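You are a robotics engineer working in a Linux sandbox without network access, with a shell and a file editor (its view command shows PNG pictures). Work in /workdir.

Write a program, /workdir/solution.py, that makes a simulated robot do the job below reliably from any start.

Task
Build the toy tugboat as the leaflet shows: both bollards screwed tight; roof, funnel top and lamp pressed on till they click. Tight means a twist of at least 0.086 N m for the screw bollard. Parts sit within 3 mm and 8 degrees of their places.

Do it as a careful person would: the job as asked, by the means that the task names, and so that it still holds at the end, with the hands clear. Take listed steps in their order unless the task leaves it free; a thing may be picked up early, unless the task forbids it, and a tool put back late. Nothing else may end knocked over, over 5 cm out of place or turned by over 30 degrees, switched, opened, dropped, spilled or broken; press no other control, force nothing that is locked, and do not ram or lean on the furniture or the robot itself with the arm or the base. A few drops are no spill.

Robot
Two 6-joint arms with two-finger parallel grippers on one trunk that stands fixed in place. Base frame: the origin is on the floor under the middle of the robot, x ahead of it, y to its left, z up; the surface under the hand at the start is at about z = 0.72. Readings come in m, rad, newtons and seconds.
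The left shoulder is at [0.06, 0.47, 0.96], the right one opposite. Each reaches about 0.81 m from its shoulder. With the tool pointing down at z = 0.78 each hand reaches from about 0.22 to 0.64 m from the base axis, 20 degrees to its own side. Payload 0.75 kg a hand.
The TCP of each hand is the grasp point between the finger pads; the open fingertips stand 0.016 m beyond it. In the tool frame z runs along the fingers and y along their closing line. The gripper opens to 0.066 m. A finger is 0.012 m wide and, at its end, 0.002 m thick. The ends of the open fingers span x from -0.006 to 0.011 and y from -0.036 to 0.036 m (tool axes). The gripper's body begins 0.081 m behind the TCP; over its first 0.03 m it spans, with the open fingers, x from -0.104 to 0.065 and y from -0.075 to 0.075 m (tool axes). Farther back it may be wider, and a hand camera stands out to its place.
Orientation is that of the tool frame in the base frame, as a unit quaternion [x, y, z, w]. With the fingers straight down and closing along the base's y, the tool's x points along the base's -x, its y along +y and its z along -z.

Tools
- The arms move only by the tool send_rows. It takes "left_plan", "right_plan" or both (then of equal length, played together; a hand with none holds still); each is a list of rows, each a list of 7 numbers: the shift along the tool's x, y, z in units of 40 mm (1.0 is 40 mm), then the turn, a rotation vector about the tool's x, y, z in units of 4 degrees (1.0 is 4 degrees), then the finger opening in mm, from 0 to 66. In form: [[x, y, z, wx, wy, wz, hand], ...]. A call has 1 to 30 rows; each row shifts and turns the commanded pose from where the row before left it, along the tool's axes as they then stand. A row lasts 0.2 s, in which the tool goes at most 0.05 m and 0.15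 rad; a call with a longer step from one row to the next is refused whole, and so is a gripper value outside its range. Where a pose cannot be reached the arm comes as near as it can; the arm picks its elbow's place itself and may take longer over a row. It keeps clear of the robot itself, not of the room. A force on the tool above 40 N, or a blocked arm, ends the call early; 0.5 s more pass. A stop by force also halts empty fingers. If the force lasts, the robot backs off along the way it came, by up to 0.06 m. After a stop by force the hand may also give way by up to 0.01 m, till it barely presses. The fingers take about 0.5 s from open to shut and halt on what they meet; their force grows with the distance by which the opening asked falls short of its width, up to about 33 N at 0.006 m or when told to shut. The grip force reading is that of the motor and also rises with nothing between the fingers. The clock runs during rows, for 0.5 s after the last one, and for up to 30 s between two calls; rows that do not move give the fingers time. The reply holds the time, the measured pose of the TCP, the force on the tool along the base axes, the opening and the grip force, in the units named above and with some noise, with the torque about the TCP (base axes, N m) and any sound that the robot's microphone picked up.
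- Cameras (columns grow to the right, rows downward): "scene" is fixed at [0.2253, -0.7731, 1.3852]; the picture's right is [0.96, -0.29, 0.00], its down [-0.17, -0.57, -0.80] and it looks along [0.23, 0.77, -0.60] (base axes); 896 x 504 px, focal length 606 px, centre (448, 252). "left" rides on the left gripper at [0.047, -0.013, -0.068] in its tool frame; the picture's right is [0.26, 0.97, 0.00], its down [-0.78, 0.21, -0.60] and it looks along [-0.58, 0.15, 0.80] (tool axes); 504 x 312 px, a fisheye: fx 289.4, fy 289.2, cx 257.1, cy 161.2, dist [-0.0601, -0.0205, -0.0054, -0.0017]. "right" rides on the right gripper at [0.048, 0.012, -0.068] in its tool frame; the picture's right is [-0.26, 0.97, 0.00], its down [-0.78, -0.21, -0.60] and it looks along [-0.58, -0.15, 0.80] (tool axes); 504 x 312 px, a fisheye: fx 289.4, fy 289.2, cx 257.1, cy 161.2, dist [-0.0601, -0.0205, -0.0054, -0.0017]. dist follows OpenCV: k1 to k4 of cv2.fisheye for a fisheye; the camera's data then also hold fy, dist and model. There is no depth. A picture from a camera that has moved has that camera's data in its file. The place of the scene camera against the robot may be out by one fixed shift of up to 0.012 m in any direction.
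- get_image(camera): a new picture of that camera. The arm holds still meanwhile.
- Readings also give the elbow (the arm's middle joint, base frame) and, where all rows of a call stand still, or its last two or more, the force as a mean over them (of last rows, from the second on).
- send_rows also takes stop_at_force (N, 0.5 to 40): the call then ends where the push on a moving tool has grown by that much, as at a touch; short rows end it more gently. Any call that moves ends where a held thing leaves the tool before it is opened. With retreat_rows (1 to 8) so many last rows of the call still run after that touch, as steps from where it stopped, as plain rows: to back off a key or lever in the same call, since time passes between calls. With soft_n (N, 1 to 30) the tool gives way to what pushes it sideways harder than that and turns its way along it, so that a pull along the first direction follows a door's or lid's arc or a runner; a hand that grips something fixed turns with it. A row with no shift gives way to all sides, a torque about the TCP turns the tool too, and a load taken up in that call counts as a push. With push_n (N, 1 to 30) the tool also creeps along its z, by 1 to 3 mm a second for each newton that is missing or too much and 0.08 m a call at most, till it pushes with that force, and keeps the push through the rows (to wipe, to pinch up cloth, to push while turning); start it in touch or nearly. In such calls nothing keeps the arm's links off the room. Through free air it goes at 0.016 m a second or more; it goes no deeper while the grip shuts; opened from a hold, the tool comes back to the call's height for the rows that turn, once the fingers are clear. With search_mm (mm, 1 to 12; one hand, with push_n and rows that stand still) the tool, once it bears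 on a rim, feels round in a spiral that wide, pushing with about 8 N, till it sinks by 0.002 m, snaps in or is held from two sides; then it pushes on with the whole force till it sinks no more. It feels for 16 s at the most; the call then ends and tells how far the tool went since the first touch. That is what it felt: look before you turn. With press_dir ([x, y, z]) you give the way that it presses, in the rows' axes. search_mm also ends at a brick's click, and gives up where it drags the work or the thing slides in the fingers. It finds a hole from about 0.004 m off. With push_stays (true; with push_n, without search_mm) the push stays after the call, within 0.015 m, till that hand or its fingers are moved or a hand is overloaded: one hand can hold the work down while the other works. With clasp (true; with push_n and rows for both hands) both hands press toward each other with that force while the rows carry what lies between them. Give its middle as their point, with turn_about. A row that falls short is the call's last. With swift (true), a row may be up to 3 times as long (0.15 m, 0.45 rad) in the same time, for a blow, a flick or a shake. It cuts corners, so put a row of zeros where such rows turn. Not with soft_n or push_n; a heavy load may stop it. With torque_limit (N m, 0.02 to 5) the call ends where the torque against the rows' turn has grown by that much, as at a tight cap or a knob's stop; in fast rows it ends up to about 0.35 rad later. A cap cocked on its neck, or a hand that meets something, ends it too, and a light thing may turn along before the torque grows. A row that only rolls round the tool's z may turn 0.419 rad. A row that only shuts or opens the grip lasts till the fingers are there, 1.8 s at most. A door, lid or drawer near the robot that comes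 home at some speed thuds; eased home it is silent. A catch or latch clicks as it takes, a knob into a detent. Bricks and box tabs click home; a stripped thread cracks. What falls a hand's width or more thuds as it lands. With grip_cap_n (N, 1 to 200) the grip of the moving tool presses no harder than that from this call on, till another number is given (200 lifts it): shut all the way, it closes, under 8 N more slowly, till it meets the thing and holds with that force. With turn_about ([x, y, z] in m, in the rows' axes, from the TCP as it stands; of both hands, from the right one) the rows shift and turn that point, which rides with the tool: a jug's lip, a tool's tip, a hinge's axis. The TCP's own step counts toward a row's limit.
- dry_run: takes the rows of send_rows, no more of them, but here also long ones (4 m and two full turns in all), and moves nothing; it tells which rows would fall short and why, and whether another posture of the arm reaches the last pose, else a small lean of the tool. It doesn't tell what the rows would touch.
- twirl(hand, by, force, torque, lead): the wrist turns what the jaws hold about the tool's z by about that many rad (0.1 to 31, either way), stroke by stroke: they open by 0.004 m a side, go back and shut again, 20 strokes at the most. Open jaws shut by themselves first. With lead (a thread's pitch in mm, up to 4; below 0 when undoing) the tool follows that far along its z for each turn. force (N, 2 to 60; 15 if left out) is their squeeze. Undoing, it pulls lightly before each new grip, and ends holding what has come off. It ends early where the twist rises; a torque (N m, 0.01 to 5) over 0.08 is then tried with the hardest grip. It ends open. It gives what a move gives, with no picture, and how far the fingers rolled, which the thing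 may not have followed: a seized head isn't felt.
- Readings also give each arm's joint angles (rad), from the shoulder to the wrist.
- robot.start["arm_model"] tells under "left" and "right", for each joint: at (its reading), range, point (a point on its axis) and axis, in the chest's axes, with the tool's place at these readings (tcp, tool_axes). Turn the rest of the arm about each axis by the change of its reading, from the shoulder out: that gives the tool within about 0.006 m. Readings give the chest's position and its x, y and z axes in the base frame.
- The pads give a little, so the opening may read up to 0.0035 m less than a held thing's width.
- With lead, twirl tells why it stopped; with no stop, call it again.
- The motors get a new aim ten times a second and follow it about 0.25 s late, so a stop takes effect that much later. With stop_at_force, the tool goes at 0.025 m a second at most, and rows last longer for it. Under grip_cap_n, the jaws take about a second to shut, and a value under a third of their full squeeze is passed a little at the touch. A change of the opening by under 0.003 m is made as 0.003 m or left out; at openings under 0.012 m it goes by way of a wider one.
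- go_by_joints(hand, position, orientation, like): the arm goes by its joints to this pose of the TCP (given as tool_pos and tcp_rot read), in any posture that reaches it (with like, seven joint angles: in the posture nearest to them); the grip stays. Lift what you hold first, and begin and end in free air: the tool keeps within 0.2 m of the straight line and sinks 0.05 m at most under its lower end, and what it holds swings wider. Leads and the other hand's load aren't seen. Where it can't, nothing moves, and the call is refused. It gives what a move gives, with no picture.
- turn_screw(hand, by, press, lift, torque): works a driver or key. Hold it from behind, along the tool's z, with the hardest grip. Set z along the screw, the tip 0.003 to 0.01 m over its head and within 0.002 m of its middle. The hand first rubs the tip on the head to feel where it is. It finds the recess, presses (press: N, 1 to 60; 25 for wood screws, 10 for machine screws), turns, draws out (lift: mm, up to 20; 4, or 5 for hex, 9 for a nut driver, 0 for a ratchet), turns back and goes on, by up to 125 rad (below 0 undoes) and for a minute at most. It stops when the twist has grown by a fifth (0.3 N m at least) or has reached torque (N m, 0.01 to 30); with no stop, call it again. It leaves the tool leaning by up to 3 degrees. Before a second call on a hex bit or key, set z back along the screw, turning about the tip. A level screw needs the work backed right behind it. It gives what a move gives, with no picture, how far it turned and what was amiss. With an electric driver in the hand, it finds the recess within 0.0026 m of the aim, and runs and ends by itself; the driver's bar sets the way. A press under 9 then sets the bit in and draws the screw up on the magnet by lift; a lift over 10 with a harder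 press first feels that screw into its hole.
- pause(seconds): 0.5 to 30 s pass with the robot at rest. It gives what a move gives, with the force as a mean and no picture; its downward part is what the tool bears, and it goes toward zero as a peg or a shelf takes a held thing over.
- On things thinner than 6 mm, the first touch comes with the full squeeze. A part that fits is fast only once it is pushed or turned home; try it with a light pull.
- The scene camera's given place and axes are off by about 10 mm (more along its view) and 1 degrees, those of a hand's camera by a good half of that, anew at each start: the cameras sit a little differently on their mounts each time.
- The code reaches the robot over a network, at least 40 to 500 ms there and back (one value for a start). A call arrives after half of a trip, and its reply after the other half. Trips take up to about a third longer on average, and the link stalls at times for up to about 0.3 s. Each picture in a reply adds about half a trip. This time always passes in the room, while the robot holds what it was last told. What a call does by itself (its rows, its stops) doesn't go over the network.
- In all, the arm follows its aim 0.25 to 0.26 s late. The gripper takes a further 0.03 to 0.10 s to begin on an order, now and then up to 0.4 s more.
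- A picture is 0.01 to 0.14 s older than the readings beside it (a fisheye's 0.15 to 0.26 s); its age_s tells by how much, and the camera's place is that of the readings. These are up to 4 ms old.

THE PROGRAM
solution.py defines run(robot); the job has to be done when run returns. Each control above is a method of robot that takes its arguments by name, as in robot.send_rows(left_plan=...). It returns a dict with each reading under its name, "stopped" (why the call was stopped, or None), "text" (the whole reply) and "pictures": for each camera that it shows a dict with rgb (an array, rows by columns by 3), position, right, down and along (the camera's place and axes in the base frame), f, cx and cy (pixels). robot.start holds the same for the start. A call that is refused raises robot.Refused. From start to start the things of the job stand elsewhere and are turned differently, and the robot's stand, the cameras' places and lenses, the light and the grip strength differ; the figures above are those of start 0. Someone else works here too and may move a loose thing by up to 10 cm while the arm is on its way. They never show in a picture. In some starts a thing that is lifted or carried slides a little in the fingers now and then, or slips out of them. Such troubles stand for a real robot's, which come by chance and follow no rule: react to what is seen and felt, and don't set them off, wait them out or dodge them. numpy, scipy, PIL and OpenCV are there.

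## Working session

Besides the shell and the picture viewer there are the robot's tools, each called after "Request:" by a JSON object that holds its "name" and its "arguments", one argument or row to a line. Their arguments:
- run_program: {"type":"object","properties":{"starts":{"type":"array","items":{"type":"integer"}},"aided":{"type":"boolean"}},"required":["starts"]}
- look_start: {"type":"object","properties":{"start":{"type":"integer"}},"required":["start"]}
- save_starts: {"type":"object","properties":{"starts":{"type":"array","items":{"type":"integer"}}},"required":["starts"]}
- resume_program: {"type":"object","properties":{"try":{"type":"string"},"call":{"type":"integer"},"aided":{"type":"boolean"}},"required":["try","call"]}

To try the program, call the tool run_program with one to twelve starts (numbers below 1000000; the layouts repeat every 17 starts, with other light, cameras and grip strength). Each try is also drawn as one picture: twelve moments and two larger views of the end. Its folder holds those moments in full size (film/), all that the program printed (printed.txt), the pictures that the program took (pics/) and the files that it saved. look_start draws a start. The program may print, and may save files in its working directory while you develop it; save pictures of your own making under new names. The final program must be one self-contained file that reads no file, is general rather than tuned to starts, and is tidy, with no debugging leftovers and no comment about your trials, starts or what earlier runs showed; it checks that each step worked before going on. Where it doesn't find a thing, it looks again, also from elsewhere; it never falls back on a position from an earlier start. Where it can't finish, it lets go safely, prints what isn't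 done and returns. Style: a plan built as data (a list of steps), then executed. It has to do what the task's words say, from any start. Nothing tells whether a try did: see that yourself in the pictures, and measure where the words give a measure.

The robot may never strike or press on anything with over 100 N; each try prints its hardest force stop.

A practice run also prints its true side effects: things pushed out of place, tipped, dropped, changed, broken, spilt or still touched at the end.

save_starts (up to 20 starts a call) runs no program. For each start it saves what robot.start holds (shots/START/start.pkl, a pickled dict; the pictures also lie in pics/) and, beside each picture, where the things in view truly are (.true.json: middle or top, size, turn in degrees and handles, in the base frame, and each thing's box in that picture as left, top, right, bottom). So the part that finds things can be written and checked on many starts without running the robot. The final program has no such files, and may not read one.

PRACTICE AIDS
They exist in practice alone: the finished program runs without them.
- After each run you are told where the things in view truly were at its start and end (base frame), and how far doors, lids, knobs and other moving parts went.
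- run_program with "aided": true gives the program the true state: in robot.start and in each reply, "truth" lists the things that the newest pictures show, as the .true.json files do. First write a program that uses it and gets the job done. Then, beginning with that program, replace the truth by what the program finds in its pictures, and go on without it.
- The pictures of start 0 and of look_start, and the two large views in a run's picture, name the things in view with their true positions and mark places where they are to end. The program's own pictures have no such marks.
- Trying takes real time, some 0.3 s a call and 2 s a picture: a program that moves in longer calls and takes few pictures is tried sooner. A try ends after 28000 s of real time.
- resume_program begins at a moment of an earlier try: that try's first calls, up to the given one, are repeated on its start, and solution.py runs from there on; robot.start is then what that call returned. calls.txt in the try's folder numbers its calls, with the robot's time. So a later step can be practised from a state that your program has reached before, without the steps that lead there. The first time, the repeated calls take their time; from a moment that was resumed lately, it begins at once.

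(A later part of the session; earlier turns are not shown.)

```bash
cd /workdir; cat src/arm.py src/job.py src/steps.py
```

```text
from vis import *
# ---------------------------------------------------------------- the arms

SHOULDERS = {"left": (0.06, 0.47, 0.96), "right": (0.06, -0.47, 0.96)}
MOUNTS = {"left": (0.0475, -0.0126, -0.0674, -0.5443, -0.4190, 1.2634),
          "right": (0.0475, 0.0126, -0.0672, -0.4489, -0.5820, 1.7590)}
UPPER_ARM, FOREARM, HAND = np.array([0.06, 0.0, 0.3]), 0.3, 0.1998
TOOL_AXES = np.array([[0.0, 0, 1], [0, 1, 0], [-1, 0, 0]])
JOINT_LOW = np.array([-2.9, -1.5, 0.36, -2.4, 0.26, -2.95])
JOINT_HIGH = np.array([2.9, 1.235, 2.75, 2.4, 2.1, 2.95])
AIM_HIGH = np.array([3.0, 1.212, 3.0, 3.0, 2.18, 3.03])
COMPLIANCE = 1 / np.array([260.0, 380, 330, 110, 55, 15])
GOING_ON, TURNING_BACK = np.array([0.3, 0.06, 0.1]), np.array([6.0, 9, 9])
JIGGLE = np.outer([1, -0.8, 0.55, -0.35, 0], [0, 0, 0, 0.016, 0.016, 0.024])
SWELLING = np.array([0.45, 0.6, 0.7, 0.8, 0.9, 1, 1, 1, 1, 0.85, 0.65, 0.45, 0.25, 0])
WIDE_OPEN = 66 * MM
ROW_UNITS = np.repeat([40 * MM, np.radians(4)], 3)


def linkage(joints):
    """Axes and pivots of the six joints and the tool's pose, all seen from the shoulder."""
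    waist = rot_z(joints[0])
    upper = waist @ rot_y(joints[1])
    fore = upper @ rot_y(joints[2] - np.pi / 2)
    cuff = fore @ rot_x(joints[3]) @ rot_y(joints[4])
    elbow = upper @ UPPER_ARM
    wrist = elbow + fore[:, 0] * FOREARM
    axes = np.array([UP, waist[:, 1], waist[:, 1], fore[:, 0], cuff[:, 1], cuff[:, 0]])
    pivots = np.array([np.zeros(3), np.zeros(3), elbow, wrist, wrist, wrist])
    return axes, pivots, frame(wrist + cuff[:, 0] * HAND, cuff @ rot_x(joints[5]) @ TOOL_AXES)


def jacobian(joints, point=(0, 0, 0)):
    """Shift of a point of the tool and turn of the tool for each joint, in the shoulder's axes."""
    axes, pivots, tool = linkage(joints)
    return np.hstack([cross(axes, carry(tool, point) - pivots), axes]).T


def joints_for(tool):
    """Joint angles for one or many tool poses seen from the shoulder; nan where the arm is too short."""
    x, y, z = tool[..., :3, 0], tool[..., :3, 1], tool[..., :3, 2]
    wrist = tool[..., :3, 3] - z * HAND
    waist, out, up = np.arctan2(wrist[..., 1], wrist[..., 0]), np.hypot(wrist[..., 0], wrist[..., 1]), wrist[..., 2]
    upper, span = np.linalg.norm(UPPER_ARM), np.hypot(out, up)
    cosine = (upper ** 2 + span ** 2 - FOREARM ** 2) / (2 * upper * span)
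    rise = np.arctan2(out, up) - np.arccos(np.where(np.abs(cosine) <= 1, cosine, np.nan))
    shoulder = rise - np.arctan2(UPPER_ARM[0], UPPER_ARM[2])
    dip = np.arctan2(out - upper * np.sin(rise), up - upper * np.cos(rise))
    ahead = np.stack([np.cos(waist) * np.sin(dip), np.sin(waist) * np.sin(dip), np.cos(dip)], -1)
    aside = np.stack([-np.sin(waist), np.cos(waist), 0 * waist], -1)
    roll = np.arctan2((aside * z).sum(-1), -(cross(ahead, aside) * z).sum(-1))
    bend = np.arccos(np.clip((ahead * z).sum(-1), -1, 1))
    twist = np.arctan2((ahead * y).sum(-1), -(ahead * x).sum(-1))
    return np.stack([waist, shoulder, dip - shoulder, roll, bend, twist], -1)


def tool_turn(yaw, tilt):
    """The tool pointing down and tilted toward the heading `yaw`, with its camera behind."""
    return rot_z(yaw) @ rot_y(-tilt) @ np.diag([-1.0, 1, -1])


def eased(count):
    """Fractions of a move that starts and ends gently."""
    speed = np.minimum(np.minimum(np.arange(count) + 0.6, 0.5 * np.arange(count)[::-1] + 0.2), 1.6)
    return np.cumsum(speed) / speed.sum()


def note(*a): pass  #DEV


class Setback(Exception):
    """Something did not work, and the step has to be taken up anew."""


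class Arm:
    """One arm with its calibration. It makes up for the lag that friction gives each joint."""

    def __init__(self, link, side):
        self.link, self.side, self.mirror = link, side, 1 if side == "right" else -1
        self.shoulder = frame(SHOULDERS[side])
        self.nominal_mount = nudge(np.array(MOUNTS[side]))
        self.base, self.zero, self.mount, self.trim = self.shoulder.copy(), np.zeros(6), self.nominal_mount.copy(), np.eye(4)
        self.grip, self.board_colour = WIDE_OPEN, np.array(PAINTS["teal"], float)
        self.way, self.learnt, self.shakes, self.shunned = np.zeros(6), np.zeros((2, 6)), 0, []
        self.read(link.reply)
        self.aim = self.joints.copy()
        self.rest = self.joints_at(frame((0.33, -0.47 * self.mirror, 1.0), tool_turn(0, 0)))

    def read(self, reply):
        side, mirror = self.side, self.mirror
        self.angles = np.array(reply[f"{side}_joint angles"])[[0, 1, 3, 4, 5, 6]] * (mirror, 1, 1, mirror, 1, mirror)
        self.joints = self.fused(frame(reply[f"{side}_tool_pos"], Rotation.from_quat(reply[f"{side}_tcp_rot"]).as_matrix()))
        self.opening = reply[f"{side}_opening"]
        self.force = np.array(reply[f"{side}_force"])
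        self.twist = np.array(reply[f"{side}_ft_torque"]) @ -linkage(self.joints)[2][:3, 2]

    def fused(self, reading):
        """The joint angles that agree best with both the coarse joint readings and a reading of the tool's pose."""
        tool, read = linkage(self.angles)[2], inverse(self.shoulder) @ reading
        miss = np.concatenate([read[:3, 3] - tool[:3, 3], vector_of(read[:3, :3] @ tool[:3, :3].T)])
        weight = np.repeat([1 / 0.05, 1 / 1.2], 3)
        slope = jacobian(self.angles) * weight[:, None]
        return self.angles + np.linalg.solve(slope.T @ slope + np.eye(6) / 1.5 ** 2, slope.T @ (miss * weight))

    def photograph(self):
        picture = Picture(self.link.robot.get_image(camera=self.side)["pictures"][self.side])
        self.joints = self.fused(picture.given @ inverse(self.nominal_mount))
        return picture

    def pose_at(self, joints):
        return self.trim @ self.base @ linkage(joints + self.zero)[2]

    @property
    def pose(self):
        return self.pose_at(self.joints)

    def joints_at(self, pose):
        return joints_for(inverse(self.trim @ self.base) @ pose) - self.zero

    def reaches(self, pose):
        joints = self.joints_at(pose)
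        return ((joints > JOINT_LOW) & (joints < JOINT_HIGH)).all(-1)

    def bearing(self, point):
        return np.arctan2(*(point - self.base[:3, 3])[1::-1])

    def lag(self, joints, way):
        """How far each joint comes to rest from its aim after moving the given way."""
        pivots = linkage(joints)[1]
        outward = np.array([np.cos(joints[0]), np.sin(joints[0]), 0])
        load = max((7.4 * pivots[2] + 12.3 * pivots[3]) @ outward + 0.3, 2.0)
        rising = np.array([-4.8, 0.8 * load, 0.5, -3.0, -3.0, -6.0]) * 1e-3 + self.learnt[0]
        falling = np.array([4.8, 4.2 * load, 23.0, 3.5, 4.5, 6.0]) * 1e-3 + self.learnt[1]
        return (rising + falling) / 2 + way * (rising - falling) / 2

    def send(self, aims, **options):
        """Play a series of aims for the joints, one a row."""
        def step_between(first, second):
            return step_of(inverse(linkage(first)[2]) @ linkage(second)[2])

        stops = [self.aim]
        for aim in np.minimum(aims, AIM_HIGH):
            step = step_between(stops[-1], aim)
            count = int(max(np.linalg.norm(step[:3]) / 0.046, np.linalg.norm(step[3:]) / 0.14)) + 1
            stops.extend(np.linspace(stops[-1], aim, count + 1)[1:])
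        for start in range(0, len(stops) - 1, 30):
            some = stops[start:start + 31]
            rows = [[*(step_between(a, b) / ROW_UNITS).tolist(), self.grip / MM] for a, b in zip(some, some[1:])]
            reply = self.link.call("send_rows", **{f"{self.side}_plan": rows}, **options)
            self.aim = some[-1]
            trouble = reply["stopped"] or next((key for key in reply if "out of reach" in key), None)
            if trouble:
                self.aim, self.way = self.joints.copy(), np.zeros(6)
                raise Setback(f"the {self.side} arm was stopped: {trouble}")

    def follow(self, path, free=True, settle=0):
        """Take the joints through a path, one point a row, and wait some rows. Only moves in free air teach the lag."""
        start, held, aim, aims = self.joints, self.joints.copy(), self.aim.copy(), []
        for k, joints in enumerate(path):
            ahead = path[min(k + 1, len(path) - 1)] - held
            turning = (ahead * self.way <= 0) & (np.abs(ahead) > np.array([1, 2, 3, 1, 1, 2]) * 1e-3)
            self.way = np.where(turning, np.sign(ahead), self.way)
            moving = turning | ((joints - held) * self.way > 1e-5)
            held = np.where(moving, joints, held)
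            aim = np.where(moving, joints - self.lag(joints, self.way), aim)
            aims.append(aim)
        self.send(aims + [aim] * settle)
        if free:
            miss = np.clip(self.joints - self.aim - self.lag(self.joints, self.way), -0.01, 0.01)
            moved = np.abs(held - start) > 1e-3
            for row, way in enumerate((1, -1)):
                self.learnt[row] = np.clip(self.learnt[row] + 0.4 * miss * (moved & (self.way == way)), -0.015, 0.015)

    def path_to(self, start, goal, pace=1.0):
        """Rows of a move that is straight in the joints."""
        poses = [linkage(joints)[2] for joints in np.linspace(start, goal, 5)]
        steps = np.array([step_of(inverse(a) @ b) for a, b in zip(poses, poses[1:])])
        length = max(np.linalg.norm(steps[:, :3], axis=1).sum() / 0.038, np.linalg.norm(steps[:, 3:], axis=1).sum() / 0.13,
                     np.abs(goal - start).max() / 0.2)
        return start + (goal - start) * eased(int(length / pace + 2.8))[:, None]

    def lines(self, *goals, pace=1.0):
        """Rows of straight moves of the tool from where it is through some poses."""
        poses = []
        for first, goal in zip((self.pose, *goals), goals):
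            turn, shift = vector_of(first[:3, :3].T @ goal[:3, :3]), goal[:3, 3] - first[:3, 3]
            length = max(np.linalg.norm(shift) / 0.02, np.linalg.norm(turn) / 0.1)
            if length > 0.03 or not poses:
                poses += [frame(first[:3, 3] + shift * part, first[:3, :3] @ rot_of(turn * part)) for part in eased(int(length / pace + 2.6))]
        path = self.joints_at(np.array(poses))
        if not ((path > JOINT_LOW - 0.1) & (path < JOINT_HIGH + 0.06)).all():
            raise Setback(f"the {self.side} arm cannot follow its line")
        return path

    def offset(self, goal, marks):
        """How far some points of the tool are from where they are in `goal`: sideways at most, and upward on average."""
        miss = carry(self.pose, marks) - carry(goal, marks)
        return np.hypot(miss[:, 0], miss[:, 1]).max(), miss[:, 2].mean()

    def steer(self, goal, marks, drop=0.0, circle=0.0):
        """A small, exact move that brings the marks over their places in `goal` and lowers them by `drop`.

        The big joints only go on the way they last went. The wrist does the rest, with a jiggle that beats its friction
        or, to feel for a hole, in circles of some radius."""
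        axes, pose, joints = (self.trim @ self.base)[:3, :3], self.pose, self.joints + self.zero
        slopes = [np.kron(np.eye(2), axes) @ jacobian(joints, mark) for mark in marks]
        across, upward = 1 / np.sqrt(len(marks)), 0.4 if drop else 0.15
        slope = np.vstack([across * each[:2] for each in slopes] + [upward * np.mean(slopes, 0)[2], 0.012 * slopes[0][3:]])
        miss = np.concatenate([0.7 * across * (carry(goal, marks) - carry(pose, marks))[:, :2].ravel(), [-upward * drop],
                               0.012 * vector_of(goal[:3, :3] @ pose[:3, :3].T)])
        choices = []
        for big in np.ndindex(2, 2, 2):
            some = slope * (*big, 1, 1, 1)
            step = np.linalg.solve(some.T @ some + 1e-5 * np.eye(6), some.T @ miss)
            toll = np.where((step * self.way)[:3] > 0, GOING_ON, TURNING_BACK) @ big
            toll += 20 * (np.mean(slopes, 0)[2] @ step > -drop / 2 and drop > 0)
            choices.append((np.linalg.norm(slope @ step - miss) ** 2 + toll * MM ** 2, step))
        step = min(choices, key=lambda choice: choice[0])[1]
        way = np.where(step == 0, self.way, np.sign(step)) * (1, 1, 1, 0, 0, 0)
        start = self.aim + self.lag(self.joints, self.way) - self.lag(self.joints, way)
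        self.way, self.shakes = way, self.shakes + 1
        wobble = JIGGLE * (-1) ** self.shakes
        if circle:
            turn = np.arange(len(SWELLING)) * 0.42 * np.pi + self.shakes
            roll = np.sin(turn) / max(np.sin(joints[4]), 0.45)
            wobble = np.column_stack([np.zeros((len(turn), 3)), roll, np.cos(turn), 1.5 * np.cos(0.7 * turn) - roll * np.cos(joints[4])])
            wobble *= SWELLING[:, None] * circle / HAND
        self.send(start + step * np.minimum(np.arange(1, len(wobble) + 1) / 2, 1)[:, None] + wobble)

    def push(self, pose, point, force):
        """Push a point of the tool straight down with some force, keeping it over its place in `pose`."""
        joints = self.joints_at(shifted(pose, UP * self.offset(pose, point[None])[1]))
        torque = jacobian(joints + self.zero, point)[2] * -force
        self.way = np.sign(torque) * (np.abs(torque) > 0.03 * force)
        aim = joints + COMPLIANCE * torque - self.lag(joints, self.way)
        self.send([(self.aim + aim) / 2, aim, aim, aim])

    def ease_off(self):
        """Stop pushing, and stay in place."""
        self.way = np.zeros(6)
        self.send([self.joints - self.lag(self.joints, self.way)] * 2)

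    def set_grip(self, opening, rows=1, **options):
        opening = float(np.clip(opening, 0, WIDE_OPEN))
        if opening != self.grip or options:
            self.grip = opening
            self.send([self.aim] * rows, **options)

    def get_in_step(self):
        """Tell the arm its aim outright, so that the rows that follow start from a known pose."""
        aim = self.joints - self.lag(self.joints, np.zeros(6))
        pose = self.shoulder @ linkage(aim)[2]
        try:
            reply = self.link.call("go_by_joints", hand=self.side, position=pose[:3, 3].tolist(),
                                   orientation=Rotation.from_matrix(pose[:3, :3]).as_quat().tolist(),
                                   like=self.link.reply[f"{self.side}_joint angles"])
        except Setback as trouble:
            note('!! sync refused', str(trouble))  #DEV
            return
        self.aim, self.way = self.joints.copy() if reply["stopped"] else aim, np.zeros(6)


class Link:
    """The line to the robot; every reply updates both arms, and the clicks that are heard are counted."""

    def __init__(self, robot):
        self.robot, self.reply, self.clicks = robot, robot.start, 0
        self.arms = [Arm(self, side) for side in ("right", "left")]

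    def call(self, name, **arguments):
        try:
            self.reply = getattr(self.robot, name)(**arguments)
        except self.robot.Refused as refusal:
            raise Setback(f"the robot refused a move: {refusal}")
        self.clicks += any(sound in str(self.reply.get("heard")) for sound in ("snap", "click"))
        for arm in self.arms:
            arm.read(self.reply)
        return self.reply
from work import *
# ---------------------------------------------------------------- the job

TRIES = 7


class Job:
    """Works through the plan, and keeps count of the parts that are fitted."""

    def __init__(self, robot):
        self.link = Link(robot)
        self.bench = Bench(self.link)
        self.hand, self.fitted, self.astray = Hand(self.bench), {}, []

    @property
    def undone(self):
        return [step for step in STEPS if self.fitted.get(step.name) not in self.bench.parts]

    def seat(self, step):
        return self.fitted[step.host].pose @ step.offset

    def persist(self, name, action, *arguments):
        """Do something, and after a setback get clear and take it up anew."""
        for count in range(TRIES):
            try:
                if count:
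                    self.hand.recover()
                return action(*arguments)
            except Setback as trouble:
                note('!! setback', name, str(trouble))  #DEV
                print(f"{name}: {trouble}")
        raise Setback(f"{name} keeps going wrong")

    def survey(self):
        self.bench.survey()
        self.fitted["hull"] = self.bench.hull

    def shift(self, part, move, coming=()):
        """Make a planned move, but push a part that is too hemmed in for it; tells whether the part is now in the hand."""
        bench, hand = self.bench, self.hand
        stroke = plan_push(bench, part, coming) if pick_toll(bench, part, bench.ground(part)) > CRAMPED else None
        if stroke:
            note(part.kind.name, 'push', stroke.arm.side, np.degrees(np.pi - lean(stroke.tool)), stroke.tip / MM, stroke.shift / MM, 'toll', stroke.toll, 'at', (carry(stroke.tool, stroke.tip) - part.middle) / MM)  #DEV
            hand.push(part, stroke)
        elif np.isfinite(move.toll):
            note(part.kind.name, move.arm.side, 'tilt', np.degrees(np.arctan2(-(part.pose @ move.tool)[2, 0], -(part.pose @ move.tool)[2, 2])), 'toll', move.toll, 'relay' * (move.relay is not None))  #DEV
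            hand.take(move)
            if move.relay is not None:
                hand.set_down(move.relay)
        elif not coming:
            raise Setback(f"there is no way to grip the {part.kind.name}")
        return hand.part is part

    def clear_the_way(self):
        """Move the parts that would be hard to reach by the time they are needed."""
        bench, built = self.bench, {"hull": self.bench.hull}
        for index, step in enumerate(STEPS):
            seat, coming = built[step.host].pose @ step.offset, list(built.values())
            used = [part for part in bench.parts if not part.fitted and all(part.kind is not later.kind for later in STEPS[index:])]
            for _ in range(9):
                bench.seek()
                tolls = {part: pick_toll(bench, part, bench.ground(part, *used, coming=coming)) for part in bench.loose(step.kind)}
                for part in [part for part, toll in tolls.items() if toll > 6][:2]:
                    if tolls[part] > min(pick_toll(bench, part, bench.ground(part)) + 4, CRAMPED):
                        self.shift(part, plan_move(bench, part, seat, step.depth + 0.015, coming), coming)
                        break
                else:
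                    break
            built[step.name] = Part(step.kind, seat)

    def fetch(self, step):
        """Get a part for a step into the hand, in a grip that suits its seat."""
        bench = self.bench
        for _ in range(8):
            bench.seek(everywhere=not bench.loose(step.kind))
            moves = [plan_move(bench, part, self.seat(step), step.depth + 0.015) for part in bench.loose(step.kind)]
            if not moves:
                raise Setback(f"no {step.kind.name} is to be seen")
            move = min(moves, key=lambda move: move.toll)
            if self.shift(move.part, move):
                return move.part
        raise Setback(f"the {step.kind.name} cannot be gripped the right way")

    def sits(self, part, step, fastened=False):
        """Look whether a part is in its seat; one that has yet to be screwed down may be on its way there."""
        above = step.rests * (step.fasten == "screw" and not fastened)
        return self.hand.sits(part, lambda: self.seat(step), above or min(step.depth, 5 * MM), above)

    def in_place(self, step):
        """The part that an earlier attempt has left in the seat or let fall into it, if there is one."""
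        bench, seat = self.bench, self.seat(step)
        if step.kind in bench.missing and any(np.linalg.norm((lead - seat[:3, 3])[:2]) < 0.04 for lead in bench.leads):
            bench.add(Part(step.kind, seat))
        for part in bench.loose(step.kind):
            if part.misfit(seat)[0] < 4 * MM:
                self.hand.face(part)
                if self.sits(part, step) and step.fasten != "press":
                    return part

    def carry_out(self, step):
        note('STEP', step.name)  #DEV
        hand, part = self.hand, self.in_place(step)
        if not part:
            part = self.fetch(step)
            went_in = hand.put(step, lambda: self.seat(step), self.fitted[step.host])
            hand.let_go()
            if not self.sits(part, step):
                raise Setback(f"the {step.kind.name} does not sit in its place")
            if step.fasten == "press" and not went_in:
                raise Setback(f"the {step.kind.name} did not click")
        if step.fasten == "screw":
            hand.screw(part, self.seat(step))
            if not self.sits(part, step, True):
                raise Setback("the bollard is not right down")
        part.pose, part.fitted, self.fitted[step.name] = self.seat(step), True, part

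    def inspect(self):
        """Look the boat over from both sides; a part that has left its place counts as lost."""
        bench, hand, shots = self.bench, self.hand, []
        for hand.arm in bench.arms:
            ground, eyes = bench.ground(), []
            for _ in range(2):
                joints = viewpoint(hand.arm, ground, bench.hull.pose[:3, 3] + (0, 0.02, 0.09), 0.25, eyes, 0.8)
                if joints is not None:
                    bench.travel(hand.arm, joints, ground)
                    shots.append(hand.look())
                    eyes.append(shots[-1].camera[:3, 3])
        note('inspect', *shots)  #DEV
        self.astray = []
        for step in STEPS:
            part = self.fitted[step.name]
            seat = part.pose
            worth, count = merit(shots, bench.parts, part, SEATED)
            note('  ', step.name, worth, count, np.array(part.misfit(seat)) / (MM, MM, np.pi / 180))  #DEV
            if count > 40 and (worth < LIKELY or (np.array(part.misfit(seat)) > (3 * MM, 3 * MM, 0.14)).any()):
                hand.face(part)
                if not self.sits(part, step, True):
                    self.astray.append(step)
            part.pose = self.seat(step)

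    def build(self):
        self.persist("survey", self.survey)
        self.persist("clearing the way", self.clear_the_way)
        for _ in range(2):
            for step in self.undone:
                self.persist(step.name, self.carry_out, step)
            self.persist("inspection", self.inspect)
            if not self.undone:
                break

    def wind_up(self):
        self.hand.recover()
        for arm in self.bench.arms:
            self.bench.park(arm)


def run(robot):
    job = Job(robot)
    for action in (job.build, lambda: job.persist("winding up", job.wind_up)):
        try:
            action()
        except Setback as trouble:
            print(f"Giving up: {trouble}.")
    faults = [step.name for step in STEPS if step in job.undone + job.astray]
    print(f"Not done: {', '.join(faults)}." if faults else "The tugboat is built.")
from plan import *
# ---------------------------------------------------------------- the plan

class Step:
    """A part to be fitted: on which part and where, how deep it goes in, and which of its points have to meet."""

    def __init__(self, name, kind, host, at, depth, fasten=None, marks=((0, 0, 0),), yaw=0.0, rests=0.0):
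        self.name, self.kind, self.host, self.fasten, self.rests = name, kind, host, fasten, rests * MM
        self.offset, self.depth, self.marks = frame(np.array(at) * MM, rot_z(yaw)), depth * MM, np.array(marks) * MM


def corners(length, width):
    return level(oblong(length, width), 0)


STEPS = [
    Step("aft ballast weight", WEIGHT, "hull", (POCKETS[0], 0, FLOOR), 4.4, marks=corners(14, 14)),
    Step("fore ballast weight", WEIGHT, "hull", (POCKETS[1], 0, FLOOR), 4.4, marks=corners(14, 14)),
    Step("deck", DECK_PLATE, "hull", (-0.75, 0, RIM), 20.5, marks=[(x, 0, 0) for x in HOLES]),
    Step("aft bollard", BOLLARD, "hull", (STUDS[0], 0, RIM + DECK), 14.6, "screw", rests=7.6),
    Step("fore bollard", BOLLARD, "hull", (STUDS[1], 0, RIM + DECK), 14.6, "screw", rests=7.6),
    Step("port barrel", BARREL, "deck", (*CUP, DECK), 6.4),
    Step("starboard barrel", BARREL, "deck", (CUP[0], -CUP[1], DECK), 6.4),
    Step("port life ring", LIFE_RING, "deck", (*PEG, DECK), 11.1),
    Step("starboard life ring", LIFE_RING, "deck", (PEG[0], -PEG[1], DECK), 11.1),
    Step("cabin", CABIN_BOX, "deck", (0.15, 0, DECK), 12.6, marks=corners(45, 23)),
    Step("lower red funnel ring", RED_RING, "cabin", (POST, 0, CABIN), 51.5),
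    Step("white funnel ring", WHITE_RING, "cabin", (POST, 0, CABIN + RING), 51.5 - RING),
    Step("upper red funnel ring", RED_RING, "cabin", (POST, 0, CABIN + 2 * RING), 51.5 - 2 * RING),
    Step("funnel top", FUNNEL_TOP, "cabin", (POST, 0, CABIN + 3 * RING + 0.8), 50.7 - 3 * RING, "press", rests=2.5),
    Step("wheelhouse", WHEELHOUSE, "cabin", (26.95, 0, CABIN), 7.2, marks=corners(16, 19)),
    Step("roof", ROOF_PLATE, "wheelhouse", (0, 0, HOUSE), 5.3, "press", corners(18, 21), rests=2.5),
    Step("mast", MAST, "roof", (0, 0, ROOF), 11.7),
    Step("pennant", PENNANT, "mast", (0, 0, 26), 40.7, yaw=np.pi),
    Step("lamp", LAMP, "mast", (0, 0, 57.2), 9.5, "press", rests=4),
    Step("paddle wheel", WHEEL, "hull", FORK, 27.0, marks=[(0, y, 0) for y in (-27, 27)]),
]
```

```bash
cd /workdir; cat src/bench.py src/plan.py
```

```text
from scene import *
# ---------------------------------------------------------------- what stands on the table

ROUGH = np.array([30 * MM, 30 * MM, 10 * MM, 0.04, 0.04, 0.3])
NEARBY = FLAT * (0.2, 0.2, 1, 1, 1, 0.3)
DRIFT = np.array([1.2 * MM] * 3 + [0.006] * 3)
OVERVIEWS = ((0.29, -5, 66), (0.33, 5, 30), (0.33, 5, 10), (0.38, 14, 66))
SURVEY = ((-0.1, 0.05), (0.07, 0.07), (0.04, 0.25), (-0.15, 0.25))
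BOARD_IN_HULL = frame((-0.018, -0.06, 0))
UNKNOWN = Part(Kind("unknown", Shape().box((0, 800), (-600, 600), (0, 90), "table")), frame((0.1, 0, BOARD_TOP)))
SURE, FAIR, LIKELY = 0.9, 0.78, 0.68
NOTHING = np.zeros((0, 3))


def overlap(one, other):
    """Whether the middle of either part lies within the other."""
    inside = [carry(inverse(a.pose), b.middle) for a, b in ((one, other), (other, one))]
    return any(((point > part.shape.low - 2 * MM) & (point < part.shape.high + 2 * MM)).all()
               for point, part in zip(inside, (one, other)) if part.shape.radius < 0.1)


def play(part):
    """How far a part may stand from where it is thought to be."""
    turn = 0.35 * MM / part.shape.radius
    if part.kind in (HULL, BOARD):
        return np.array([0.15 * MM] * 3 + [turn / 2] * 3)
    return np.array([0.5 * MM, 0.5 * MM, 0.3 * MM, turn, turn, turn]) * (1 if part.fitted else (1, 1, 0.7, 0.3, 0.3, 1))


def suspects(layers, shots, known, kind, rest, count):
    """Places where parts of this kind may lie in this way, each with its merit."""
    on_end, found = abs(kind.rests[rest][2, 2]) > 0.9, []
    turns = (0, np.pi) if kind.repeats == 1 or not on_end else (0, QUARTER) if kind.repeats == 2 else (0,)
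    for score, pose in layers.guesses(kind, rest, count + 6):
        if score < 0.1 or len(found) > count and sum(worth > SURE for worth, _ in found) >= count:
            break
        parts = [Part(kind, spun(pose, turn, carry(pose, kind.shape.middle))) for turn in turns]
        trials = [(merit(nearest(shots, part.middle, 5), known, part, NEARBY)[0], part) for part in parts]
        found.append(max(trials, key=lambda trial: trial[0]))
    return found


class Bench:
    """All that is known of the things on the table, and the moves that serve to look at them."""

    def __init__(self, link):
        self.arms, self.parts, self.missing = link.arms, [], list(KIT)
        self.hull, self.board, self.leads = None, None, []

    def loose(self, kind):
        return [part for part in self.parts if part.kind is kind and not part.fitted]

    def ground(self, *without, wary=False, coming=()):
        """The free space; a wary one also keeps above anything that has not been found."""
        wall = self.hull.pose[:2, 3] + (0.14, 0.05) if self.hull else (0.6, 0)
        return Ground([part for part in self.parts if part not in without] + [UNKNOWN] * wary + list(coming), wall)

    def travel(self, arm, joints, ground, load=NOTHING):
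        """Take an arm, with the points of its load, to some joint angles; the other one makes way first."""
        other = self.arms[arm is self.arms[0]]
        if np.abs(other.joints - other.rest).max() > 0.1:
            self.park(other)
        self.go(arm, joints, ground, load)

    def climb(self, arm):
        """Raise an empty hand over all that may stand on the table unseen."""
        short = BOARD_TOP + UNKNOWN.shape.high[2] + 0.015 - carry(arm.pose, hand_points(arm, arm.opening))[:, 2].min()
        if short > 0.01:
            self.go(arm, raised(arm, arm.joints, arm.pose[2, 3] + short), self.ground())

    def park(self, arm):
        if self.missing:
            self.climb(arm)
        self.go(arm, arm.rest, self.ground(wary=bool(self.missing)))

    def go(self, arm, joints, ground, load=NOTHING):
        arm.trim = np.eye(4)
        stops = [arm.joints] + route(arm, ground, joints, np.concatenate([hand_points(arm, arm.opening), load]))
        if len(stops) > 1:
            arm.get_in_step()
            arm.follow(np.concatenate([arm.path_to(a, b) for a, b in zip(stops, stops[1:])]), settle=2)

    def look(self, arm, *doubtful, spread=DRIFT, host=None):
        """Take a picture, and correct the arm's reading by the parts in it that are not in doubt.

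        The places of the boat and of the `host` are corrected too, and a loose part that is plainly not there counts as lost."""
        shot, poses = Shot(arm, arm.photograph()), {part: part.pose for part in self.parts}
        boat = [part for part in self.parts if part.fitted and part is not self.board]
        plays = {part: play(part) for part in self.parts if part not in doubtful}
        shares, motion = register(shot, self.parts, plays, boat, spread, (8, 4, 2))
        shot.shares = {part: share for part, (share, count) in shares.items() if count >= 40}
        shot.moved = step_of(inverse(motion @ poses[host]) @ host.pose) if host else None  #DEV
        for part, pose in poses.items():
            part.pose = part.pose if part is host else motion @ pose if part in boat else pose
        shot.moved = shot.moved, 'boat', step_of(inverse(self.board.pose @ inverse(BOARD_IN_HULL)) @ self.hull.pose)[[0, 1, 5]] / (MM, MM, np.pi / 180)  #DEV
        arm.trim = shot.camera @ inverse(arm.mount) @ inverse(arm.pose) @ arm.trim
        shot.quality = np.median(list(shot.shares.values()) or [0])  #DEV
        if np.median(list(shot.shares.values()) or [0]) > 0.45:
            for part, share in shot.shares.items():
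                if share < 0.2 and not part.fitted and agreement([shot], around(self.parts, part), part) < 0.12:
                    note('  audit', part.kind.name, share, shot)  #DEV
                    self.lose(part)
        return shot

    def visit(self, arm, target, distances):
        """Bring the camera before a spot from several sides in turn."""
        ground, eyes = self.ground(wary=True), []
        self.climb(arm)
        for distance in distances:
            for further in (0.0, 0.04, 0.08, 0.13):
                joints = viewpoint(arm, ground, target, distance + further, eyes)
                if joints is not None:
                    self.travel(arm, joints, ground)
                    eyes.append((arm.pose @ arm.mount)[:3, 3])
                    yield
                    break

    def overview(self, arm, aside=0.0):
        shots = []
        for x, tilt, opening in OVERVIEWS:
            pose = frame((x, (aside - 0.03) * arm.mirror, 1.04), tool_turn(0, np.radians(tilt)))
            if not shots or np.abs(arm.joints_at(pose) - arm.joints).max() > 0.05:
                self.travel(arm, arm.joints_at(pose), self.ground(wary=True))
            arm.set_grip(opening * MM)
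            shots.append(Shot(arm, arm.photograph()))
        return shots

    def find_big(self, kind, shots, layers):
        """Find the hull or the deck in pictures that do not yet agree with each other."""
        pose, trials = layers.guesses(kind, 0, 1)[0][1], []
        for turn in (0, np.pi):
            parts = [Part(kind, spun(pose, turn, pose[:3, 3])) for _ in shots]
            scores = [np.prod(fit([shot], [part], [part], ROUGH, (20, 14, 10, 6, 3, 2))) for shot, part in zip(shots, parts)]
            trials.append((sum(scores), parts[np.argmax(scores)].pose))
        pose = max(trials, key=lambda trial: trial[0])[1]
        return Part(kind, frame((*pose[:2, 3], BOARD_TOP), rot_z(heading(pose))))

    def get_bearings(self, arm):
        """Calibrate an arm on the hull and the deck, from another place if they do not show well."""
        for aside in (0.0, -0.08, 0.06):
            arm.base, arm.zero = arm.shoulder.copy(), np.zeros(6)
            shots, parts = self.overview(arm, aside), self.parts
            if find_mount(arm, shots) < 0.5:
                continue
            if not parts:
                layers = Layers(shots, [], (0.1, -0.4), (0.75, 0.4), 4 * MM, BOARD_TOP)
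                parts = [self.find_big(kind, shots, layers) for kind in (HULL, DECK_PLATE)]
            for shot in shots:
                align(shot, parts)
            if np.median(calibrate(shots, parts, [] if self.parts else parts, (20, 14, 10, 7, 5, 3))) > 0.45:
                self.parts, self.hull, self.hull.fitted = parts, parts[0], True
                return shots
        raise Setback("the hull and the deck do not show")

    def survey(self):
        """Look the whole table over with both hands, calibrating them on the way, and find the parts."""
        self.parts, self.missing, self.hull, everything = [], list(KIT), None, []
        for arm in self.arms:
            shots = self.get_bearings(arm)
            for count, (ahead, aside) in enumerate(SURVEY):
                for _ in self.visit(arm, self.hull.pose[:3, 3] + (ahead, 0.015 - aside * arm.mirror, 0.01), (0.28, 0.22)):
                    shots.append(Shot(arm, arm.photograph()))
                    if count < 2:
                        align(shots[-1], self.parts)
                        calibrate(shots, self.parts, [], (10, 5))
            everything += shots
        calibrate(everything, self.parts, self.parts, (8, 5, 3))
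        self.board = Part(BOARD, self.hull.pose @ BOARD_IN_HULL)
        self.board.fitted = True
        self.parts.append(self.board)
        middle = self.hull.pose[:2, 3]
        for usual in (True, False):
            doubtful = self.search(everything, middle - (0.3, 0.42), middle + (0.2, 0.45), SURE, usual)
        self.quality = calibrate(everything, self.parts, self.parts, (5, 3, 2))
        self.check(doubtful)
        self.seek(everywhere=True)

    def search(self, shots, low, high, least, usual=False):
        """Find missing parts in pictures of a patch of the table, lying as they usually do or in any way; gives the doubtful finds."""
        if not self.missing or not shots:
            return []
        layers, doubtful = Layers(shots, self.parts, low, high, 2 * MM), []
        found = [suspect for kind in dict.fromkeys(self.missing) for rest in range(len(kind.rests))
                 if not usual or rest == (kind is LAMP)
                 for suspect in suspects(layers, shots, self.parts, kind, rest, self.missing.count(kind))]
        for worth, part in sorted(found, key=lambda suspect: -suspect[0]):
            if worth > LIKELY - 0.15 and part.kind in self.missing and not any(overlap(part, other) for other in self.parts + doubtful):
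                if worth > least:
                    part.merit = worth  #DEV
                    note('  found', part.kind.name, worth, part.middle / MM, np.degrees(lean(part.pose)))  #DEV
                    self.add(part)
                else:
                    note('  doubtful', part.kind.name, worth, part.middle / MM, np.degrees(lean(part.pose)))  #DEV
                    doubtful.append(part)
        return doubtful

    def search_round(self, spot, reach, distances, least):
        arms = self.arms[::1 if spot[1] < 0 else -1]
        for arm in arms:
            shots = [self.look(arm) for _ in self.visit(arm, spot, distances)]
            note('  seek', spot / MM, [kind.name for kind in self.missing], *shots)  #DEV
            if len(shots) > 1:
                return self.search(shots, spot[:2] - reach, spot[:2] + reach, least)
        return []

    def check(self, doubtful):
        """Take a close look at the likeliest of some doubtful finds."""
        for part in doubtful[:3]:
            if part.kind in self.missing:
                self.search_round(part.middle, part.shape.radius + 0.04, (0.2, 0.18, 0.18), FAIR)

    def seek(self, everywhere=False):
        """Look for the missing parts where they were last seen, and then, if asked, all over the table."""
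        spots = [self.hull.pose[:3, 3] + (x, y, 0.01) for y in (0.1, -0.08, 0.29, -0.27) for x in (-0.13, 0.07)] * everywhere
        while self.missing and (self.leads or spots):
            self.check(self.search_round((self.leads or spots).pop(0), 0.15, (0.28, 0.24, 0.22), SURE))
        self.leads = []

    def add(self, part):
        self.missing.remove(part.kind)
        self.parts.append(part)

    def lose(self, part, spot=None):
        """Forget where a part is, and note where to look for it first."""
        self.parts.remove(part)
        self.missing.append(part.kind)
        self.leads.append(np.append((part.middle if spot is None else spot)[:2], BOARD_TOP + 0.015))
from bench import *
# ---------------------------------------------------------------- choosing grips

FINGER_TOLL = np.array([np.inf, 14, 6, 2, 0.7, 0.2, 0])
PALM_TOLL = np.array([np.inf, np.inf, 30, 10, 4, 1, 0])
RELAY_TOLL, HOOK_TOLL, CRAMPED, SWING_STEP = 7.0, 4.0, 10.0, 0.13
STROKES = ((40 * MM, 5 * MM, 0.0), (22 * MM, 3.3 * MM, 4.0))
FINGER_END = FINGERS[1].skin(2 * MM)
FINGER_END = FINGER_END[FINGER_END[:, 2] > 2 * MM]
PUSH_TURNS = np.array([tool_turn(yaw, tilt) @ rot_z(roll) for yaw in np.radians(range(-70, 71, 10))
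                       for tilt in np.radians(range(0, 66, 5)) for roll in np.radians(range(-180, 180, 15))])
PICK_GAP, RELEASE_GAP, PICK_RISE = 4 * MM, 2 * MM, 30 * MM


def strain(arm, tools):
    """The toll for holding the tool in some poses; it grows near the ends of the joints' travel and near poses that failed."""
    joints = arm.joints_at(tools)
    near = np.stack([(joints[..., 1] - 1.12) / 0.11, (0.75 - joints[..., 2]) / 0.39, (0.7 - joints[..., 4]) / 0.44,
                     (joints[..., 4] - 1.7) / 0.4, (np.abs(joints[..., 3]) - 1.3) / 1.1, (np.abs(joints[..., 5]) - 2.2) / 0.75], -1)
    toll = 4 * (np.maximum(near, 0) ** 2).sum(-1) + 3 * (1 + tools[..., 2, 2]) + 0.05 * joints[..., 5] ** 2
    for pose in arm.shunned:
        close = np.linalg.norm(tools[..., :2, 3] - pose[:2, 3], axis=-1) < 0.02
        toll += 4 * close * np.exp(-((tools[..., :3, :3] - pose[:3, :3]) ** 2).sum((-1, -2)) / 0.2)
    return np.where(((joints > JOINT_LOW) & (joints < JOINT_HIGH)).all(-1), toll, np.inf)


class Grips:
    """Ways to hold a part: poses of the tool in the part's frame, each with a width and a toll."""

    def __init__(self, kind, given=None):
        given = given or [(tool, pinch.width, pinch.toll) for pinch in kind.pinches for tool in pinch.tools]
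        self.kind, self.twins = kind, np.array(kind.twins)
        self.tools, self.widths, self.tolls = map(np.array, zip(*given))

    def possible(self, pose):
        """The pairs of a twin and a grip in which the hand comes from above and keeps clear of the part itself."""
        part = Part(self.kind, frame(rot=pose[:3, :3]))
        tools = part.pose @ self.twins[:, None] @ self.tools
        twin, grip = np.nonzero((tools[..., 2, 2] < -0.2) & (np.abs(tools[..., 2, 1]) < 0.12))
        alone, toll = Ground([part], floor=-1, corner=(-0.17, -0.17), size=(340, 340)), self.tolls[grip].astype(float)
        for width in np.unique(self.widths[grip]):
            some, opening = self.widths[grip] == width, width + 2 * PICK_GAP
            poses = tools[twin[some], grip[some]]
            palm = np.concatenate([PALM_POINTS, PALM_POINTS * (1, -1, 1), paired(KNUCKLE_POINTS, opening)])
            toll[some] += PALM_TOLL[alone.room(poses, palm)] + np.where(alone.room(poses, paired(FINGER_POINTS, opening)), 0, np.inf)
        keep = np.isfinite(toll)
        return twin[keep], grip[keep], toll[keep]


class Station:
    """A part's pose, with the least toll and the best twin for each arm and grip there."""

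    def __init__(self, arms, grips, pose, rise=PICK_RISE, gap=PICK_GAP, possible=None):
        self.arms, self.grips, self.pose, self.gap = arms, grips, pose, gap
        self.twin, self.grip, toll = possible or grips.possible(pose)
        self.tools = pose @ grips.twins[self.twin] @ grips.tools[self.grip]
        self.tolls = np.array([toll + (strain(arm, self.tools) + strain(arm, lifted(self.tools, rise))) / 2 for arm in arms])

    def among(self, ground):
        """Add the toll for coming near other things."""
        for arm, tolls in zip(self.arms, self.tolls):
            for width in np.unique(self.grips.widths):
                some, opening = np.isfinite(tolls) & (self.grips.widths[self.grip] == width), width + 2 * self.gap
                tolls[some] += FINGER_TOLL[ground.room(self.tools[some], paired(FINGER_POINTS, opening))]
                some &= np.isfinite(tolls)
                tolls[some] += PALM_TOLL[ground.room(self.tools[some], palm_points(arm, opening))]
        return self

    @property
    def least(self):
        least = np.full((len(self.arms), len(self.grips.tools)), np.inf)
        for row, tolls in zip(least, self.tolls):
            np.minimum.at(row, self.grip, tolls)
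        return least

    def best_twin(self, arm, grip):
        return self.grips.twins[self.twin[np.where(self.grip == grip, self.tolls[arm], np.inf).argmin()]]


class Move:
    """One carry of a part: by which arm, in which grip, and to which spot on the board if not to its seat."""

    def __init__(self, part, start, end, relay=None, extra=0.0):
        tolls = start.least + end.least
        arm, grip = np.unravel_index(tolls.argmin(), tolls.shape)
        self.part, self.relay, self.toll = part, relay, tolls.min() + extra
        if np.isfinite(self.toll):
            self.arm, self.width = start.arms[arm], start.grips.widths[grip]
            self.tool = start.best_twin(arm, grip) @ start.grips.tools[grip]


def free_spots(bench, ground, kind, rest):
    """Poses in which a part, lying as in `rest`, can be put down on the board with room around it."""
    on_end = abs(rest[2, 2]) > 0.9
    yaws = np.radians(np.arange(0, 360 / kind.repeats if on_end else 360, 30))
    rest = frame(rot=rest[:3, :3])
    rest = shifted(rest, -UP * carry(rest, kind.shape.vertices)[:, 2].min())
    places = [frame((x, y, 0), rot_z(yaw)) for x in np.arange(-0.28, 0.281, 0.035) for y in np.arange(-0.15, 0.151, 0.03) for yaw in yaws]
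    places = np.array(places) @ rest
    corners = np.array(list(np.ndindex(2, 2, 2))) * (kind.shape.high - kind.shape.low) + kind.shape.low
    placed = corners @ places[:, :3, :3].transpose(0, 2, 1) + places[:, None, :3, 3]
    poses = bench.board.pose @ places[(np.abs(placed[..., :2]) < BOARD.shape.high[:2] - 8 * MM).all((1, 2))]
    return poses[ground.room(lifted(poses, 0.014), kind.shape.skin(7 * MM)) == AMPLE]


def best_spot(bench, ground, grips, arms, rests, toll_of, limit=np.inf):
    """The spot on the board for which `toll_of` its station is least."""
    stations = []
    for rest in rests:
        possible = grips.possible(rest)
        stations += [Station(arms, grips, pose, possible=possible) for pose in free_spots(bench, ground, grips.kind, rest)]
    bounds, best = [toll_of(station) for station in stations], (limit, None)
    for index in np.argsort(bounds)[:60]:
        if bounds[index] < best[0] - 0.5:
            best = min(best, (toll_of(stations[index].among(ground)), stations[index]), key=lambda pair: pair[0])
    return best[1]


def pick_toll(bench, part, ground):
    return Station(bench.arms, Grips(part.kind), part.pose).among(ground).least.min()


def plan_move(bench, part, seat, rise, coming=()):
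    """The best next move of a part toward its seat: straight there, or to a spot where it can be gripped anew.

    With parts that are `coming` before it, the move is to a spot that they leave within reach."""
    grips, ground, arms = Grips(part.kind), bench.ground(part), bench.arms
    later = bench.ground(part, coming=coming) if coming else ground
    start, end = Station(arms, grips, part.pose).among(ground), Station(arms, grips, seat, rise, RELEASE_GAP).among(later)
    move, first, last = Move(part, start, end, extra=np.inf if coming else 0.0), start.least, end.least
    limit = move.toll - RELAY_TOLL
    if limit > first.min() + last.min() + 1:
        rests = [rest for rest in part.kind.rests if rest[2, 2] > 0.9 or abs(rest[2, 2]) < 0.5 and not part.upright]
        for onward in (lambda least: (least + last).min(), lambda least: 50 + np.minimum(least.min(1), 9).sum()):
            spot = best_spot(bench, later, grips, arms, rests, lambda spot: (spot.least + first).min() + onward(spot.least), limit)
            if spot is not None:
                return Move(part, start, spot, spot.pose, RELAY_TOLL + onward(spot.least))
    return move


def push_ends(bench, part, coming):
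    """The shifts along the board that take a part to where it can be gripped, with their tolls, the best first."""
    ground, later, grips = bench.ground(part), bench.ground(part, coming=coming), Grips(part.kind)
    skin, ends = part.shape.skin(4 * MM), []
    poses = [spun(part.pose, turn, part.middle) for turn in ((0,) if part.kind.repeats == ROUND and part.upright else (-0.25, 0.25))]
    possible = [grips.possible(pose) for pose in poses]

    def toll_at(shift, ground):
        return max(Station(bench.arms, grips, shifted(pose, shift), possible=ways).among(ground).least.min()
                   for pose, ways in zip(poses, possible))

    for way in (rot_z(angle)[:, 0] for angle in np.radians(range(0, 360, 10))):
        before = np.inf
        for length in np.arange(0.02, 0.17, 0.015):
            room = ground.room(np.array([shifted(part.pose, way * gone + UP * 3 * MM) for gone in np.arange(0, length, 0.005)]), skin)
            on_board = np.abs(carry(inverse(bench.board.pose), part.middle + way * length)) < BOARD.shape.high - 0.01
            if room.min() < min(room[0], 3) or not on_board[:2].all():
                break
            toll = toll_at(way * length, later)
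            if coming and toll > RELAY_TOLL:
                toll = min(toll, toll_at(way * length, ground) + RELAY_TOLL)
            ends.append((max(toll, min(before, toll + 10)) + 40 * length, way * length))
            if max(toll, before) < 3:
                break
            before = toll
    return sorted((end for end in ends if np.isfinite(end[0])), key=lambda end: end[0])


class Stroke:
    """The best way for a fingertip to push a part a little way along the board, or to draw it by its hollow."""

    def __init__(self, arms, ground, part, shift, depth, limit):
        self.shift, self.depth, self.toll, self.arm = shift, depth, limit, None
        self.ground, self.alone = ground, Ground([part], floor=-1, corner=part.middle[:2] - 0.17, size=(340, 340))
        way, middle = unit(shift), np.append(part.middle[:2], part.top - depth)
        rear = middle + way * (((carry(part.pose, part.shape.vertices) - middle) @ way).min() - 2.5 * MM)
        for arm, side in ((arm, side) for side in (0, -1, 1) for arm in arms):
            opening = abs(side) * WIDE_OPEN
            ends = paired(FINGER_END, opening)
            ends, turns = ends[ends[:, 1] * side >= 0], rot_z(arm.bearing(middle)) @ PUSH_TURNS
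            placed = ends @ turns.transpose(0, 2, 1)
            lowest = placed[..., 2].min(1)
            rise = placed[..., 2] - lowest[:, None]
            tips = ends[np.where(rise < depth, placed @ way, -1).argmax(1)]
            self.weigh(arm, opening, turns, tips, rear - np.outer(lowest, UP), 0.0)
            if part.kind.hollow and part.upright:
                tips = (rise < 2.5 * MM) @ ends / (rise < 2.5 * MM).sum(1, keepdims=True)
                spare = part.kind.hollow - 2 * MM - (np.linalg.norm(ends - tips[:, None], axis=2) * (rise < 2.5 * MM)).max(1)
                spots = middle + np.outer(spare, way) - np.outer(lowest, UP)
                self.weigh(arm, opening, turns[spare > 0], tips[spare > 0], spots[spare > 0], HOOK_TOLL)

    def weigh(self, arm, opening, turns, tips, spots, extra):
        """Try turns of the tool, each with a tip over a spot and the tool's origin at the height of that spot."""
        tools = np.tile(np.eye(4), (len(turns), 1, 1))
        tools[:, :3, :3], tools[:, :3, 3] = turns, spots - (turns @ tips[..., None])[..., 0] * (1, 1, 0)
        tolls, fingers = np.zeros(len(tools)), paired(FINGER_POINTS, opening)
        for poses in (tools, tools + frame(self.shift) - np.eye(4)):
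            toll = np.maximum(strain(arm, poses), strain(arm, lifted(poses, PICK_RISE))) + extra + (opening > 0)
            for table, points in ((FINGER_TOLL, fingers), (PALM_TOLL, palm_points(arm, opening))):
                some = np.maximum(toll, tolls) < self.toll
                toll[some] += table[self.ground.room(poses[some], points)]
            tolls = np.maximum(tolls, toll)
        some = np.flatnonzero(tolls < self.toll)
        some = some[self.alone.room(lifted(tools[some], (self.depth + MM) * (extra > 0)), fingers) > 0]
        if len(some):
            best = some[tolls[some].argmin()]
            self.toll, self.arm, self.opening, self.tool, self.tip = tolls[best], arm, opening, tools[best], tips[best]


def plan_push(bench, part, coming=()):
    """The first of the strokes that take a part to where it can be gripped, or None."""
    ground, ends, best = bench.ground(part), push_ends(bench, part, coming), (np.inf, None)
    for first, depth, extra in STROKES:
        for end_toll, shift in ends[:8]:
            length, strokes = np.linalg.norm(shift), []
            stops = np.array([0, *np.linspace(min(first, length), length, int(max(length - first, 0) / STROKES[0][0] + 1.9))]) / length
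            for start, stop in zip(stops, stops[1:]):
                there = Part(part.kind, shifted(part.pose, shift * start))
                strokes.append(Stroke(bench.arms, ground, there, shift * (stop - start), depth, best[0] - end_toll - extra - 0.5))
                if strokes[-1].arm is None:
                    break
            else:
                best = end_toll + extra + max(stroke.toll for stroke in strokes), strokes[0]
    return best[1]


def plan_swing(arms, ground, centre, opening):
    """The longest clockwise swing of a hand round an upright line: the arm, and its poses at steps of SWING_STEP."""
    swings = []
    for arm, tilt in ((arm, tilt) for arm in arms for tilt in np.radians(range(-20, 56, 5))):
        yaws = arm.bearing(centre) + np.arange(np.pi, -np.pi, -SWING_STEP)
        poses = np.array([frame(centre, tool_turn(yaw, tilt)) @ frame(-PAD) for yaw in yaws])
        tolls = np.maximum(strain(arm, poses), strain(arm, lifted(poses, PICK_RISE)))
        good = np.flatnonzero(tolls < 5)
        good = good[(ground.room(poses[good], paired(FINGER_POINTS, opening)) > 3) & (ground.room(poses[good], palm_points(arm, opening)) > 4)]
        for run in np.split(good, np.flatnonzero(np.diff(good) > 1) + 1):
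            spare = max(len(run) - int(np.pi / SWING_STEP), 0) // 2
            run = run[spare:len(run) - spare]
            if len(run) > 3:
                swings.append((len(run) * np.cos(tilt) - tolls[run].mean(), arm, poses[run]))
    if not swings:
        raise Setback("no hand can swing round the bollard")
    return max(swings, key=lambda swing: swing[0])[1:]
```

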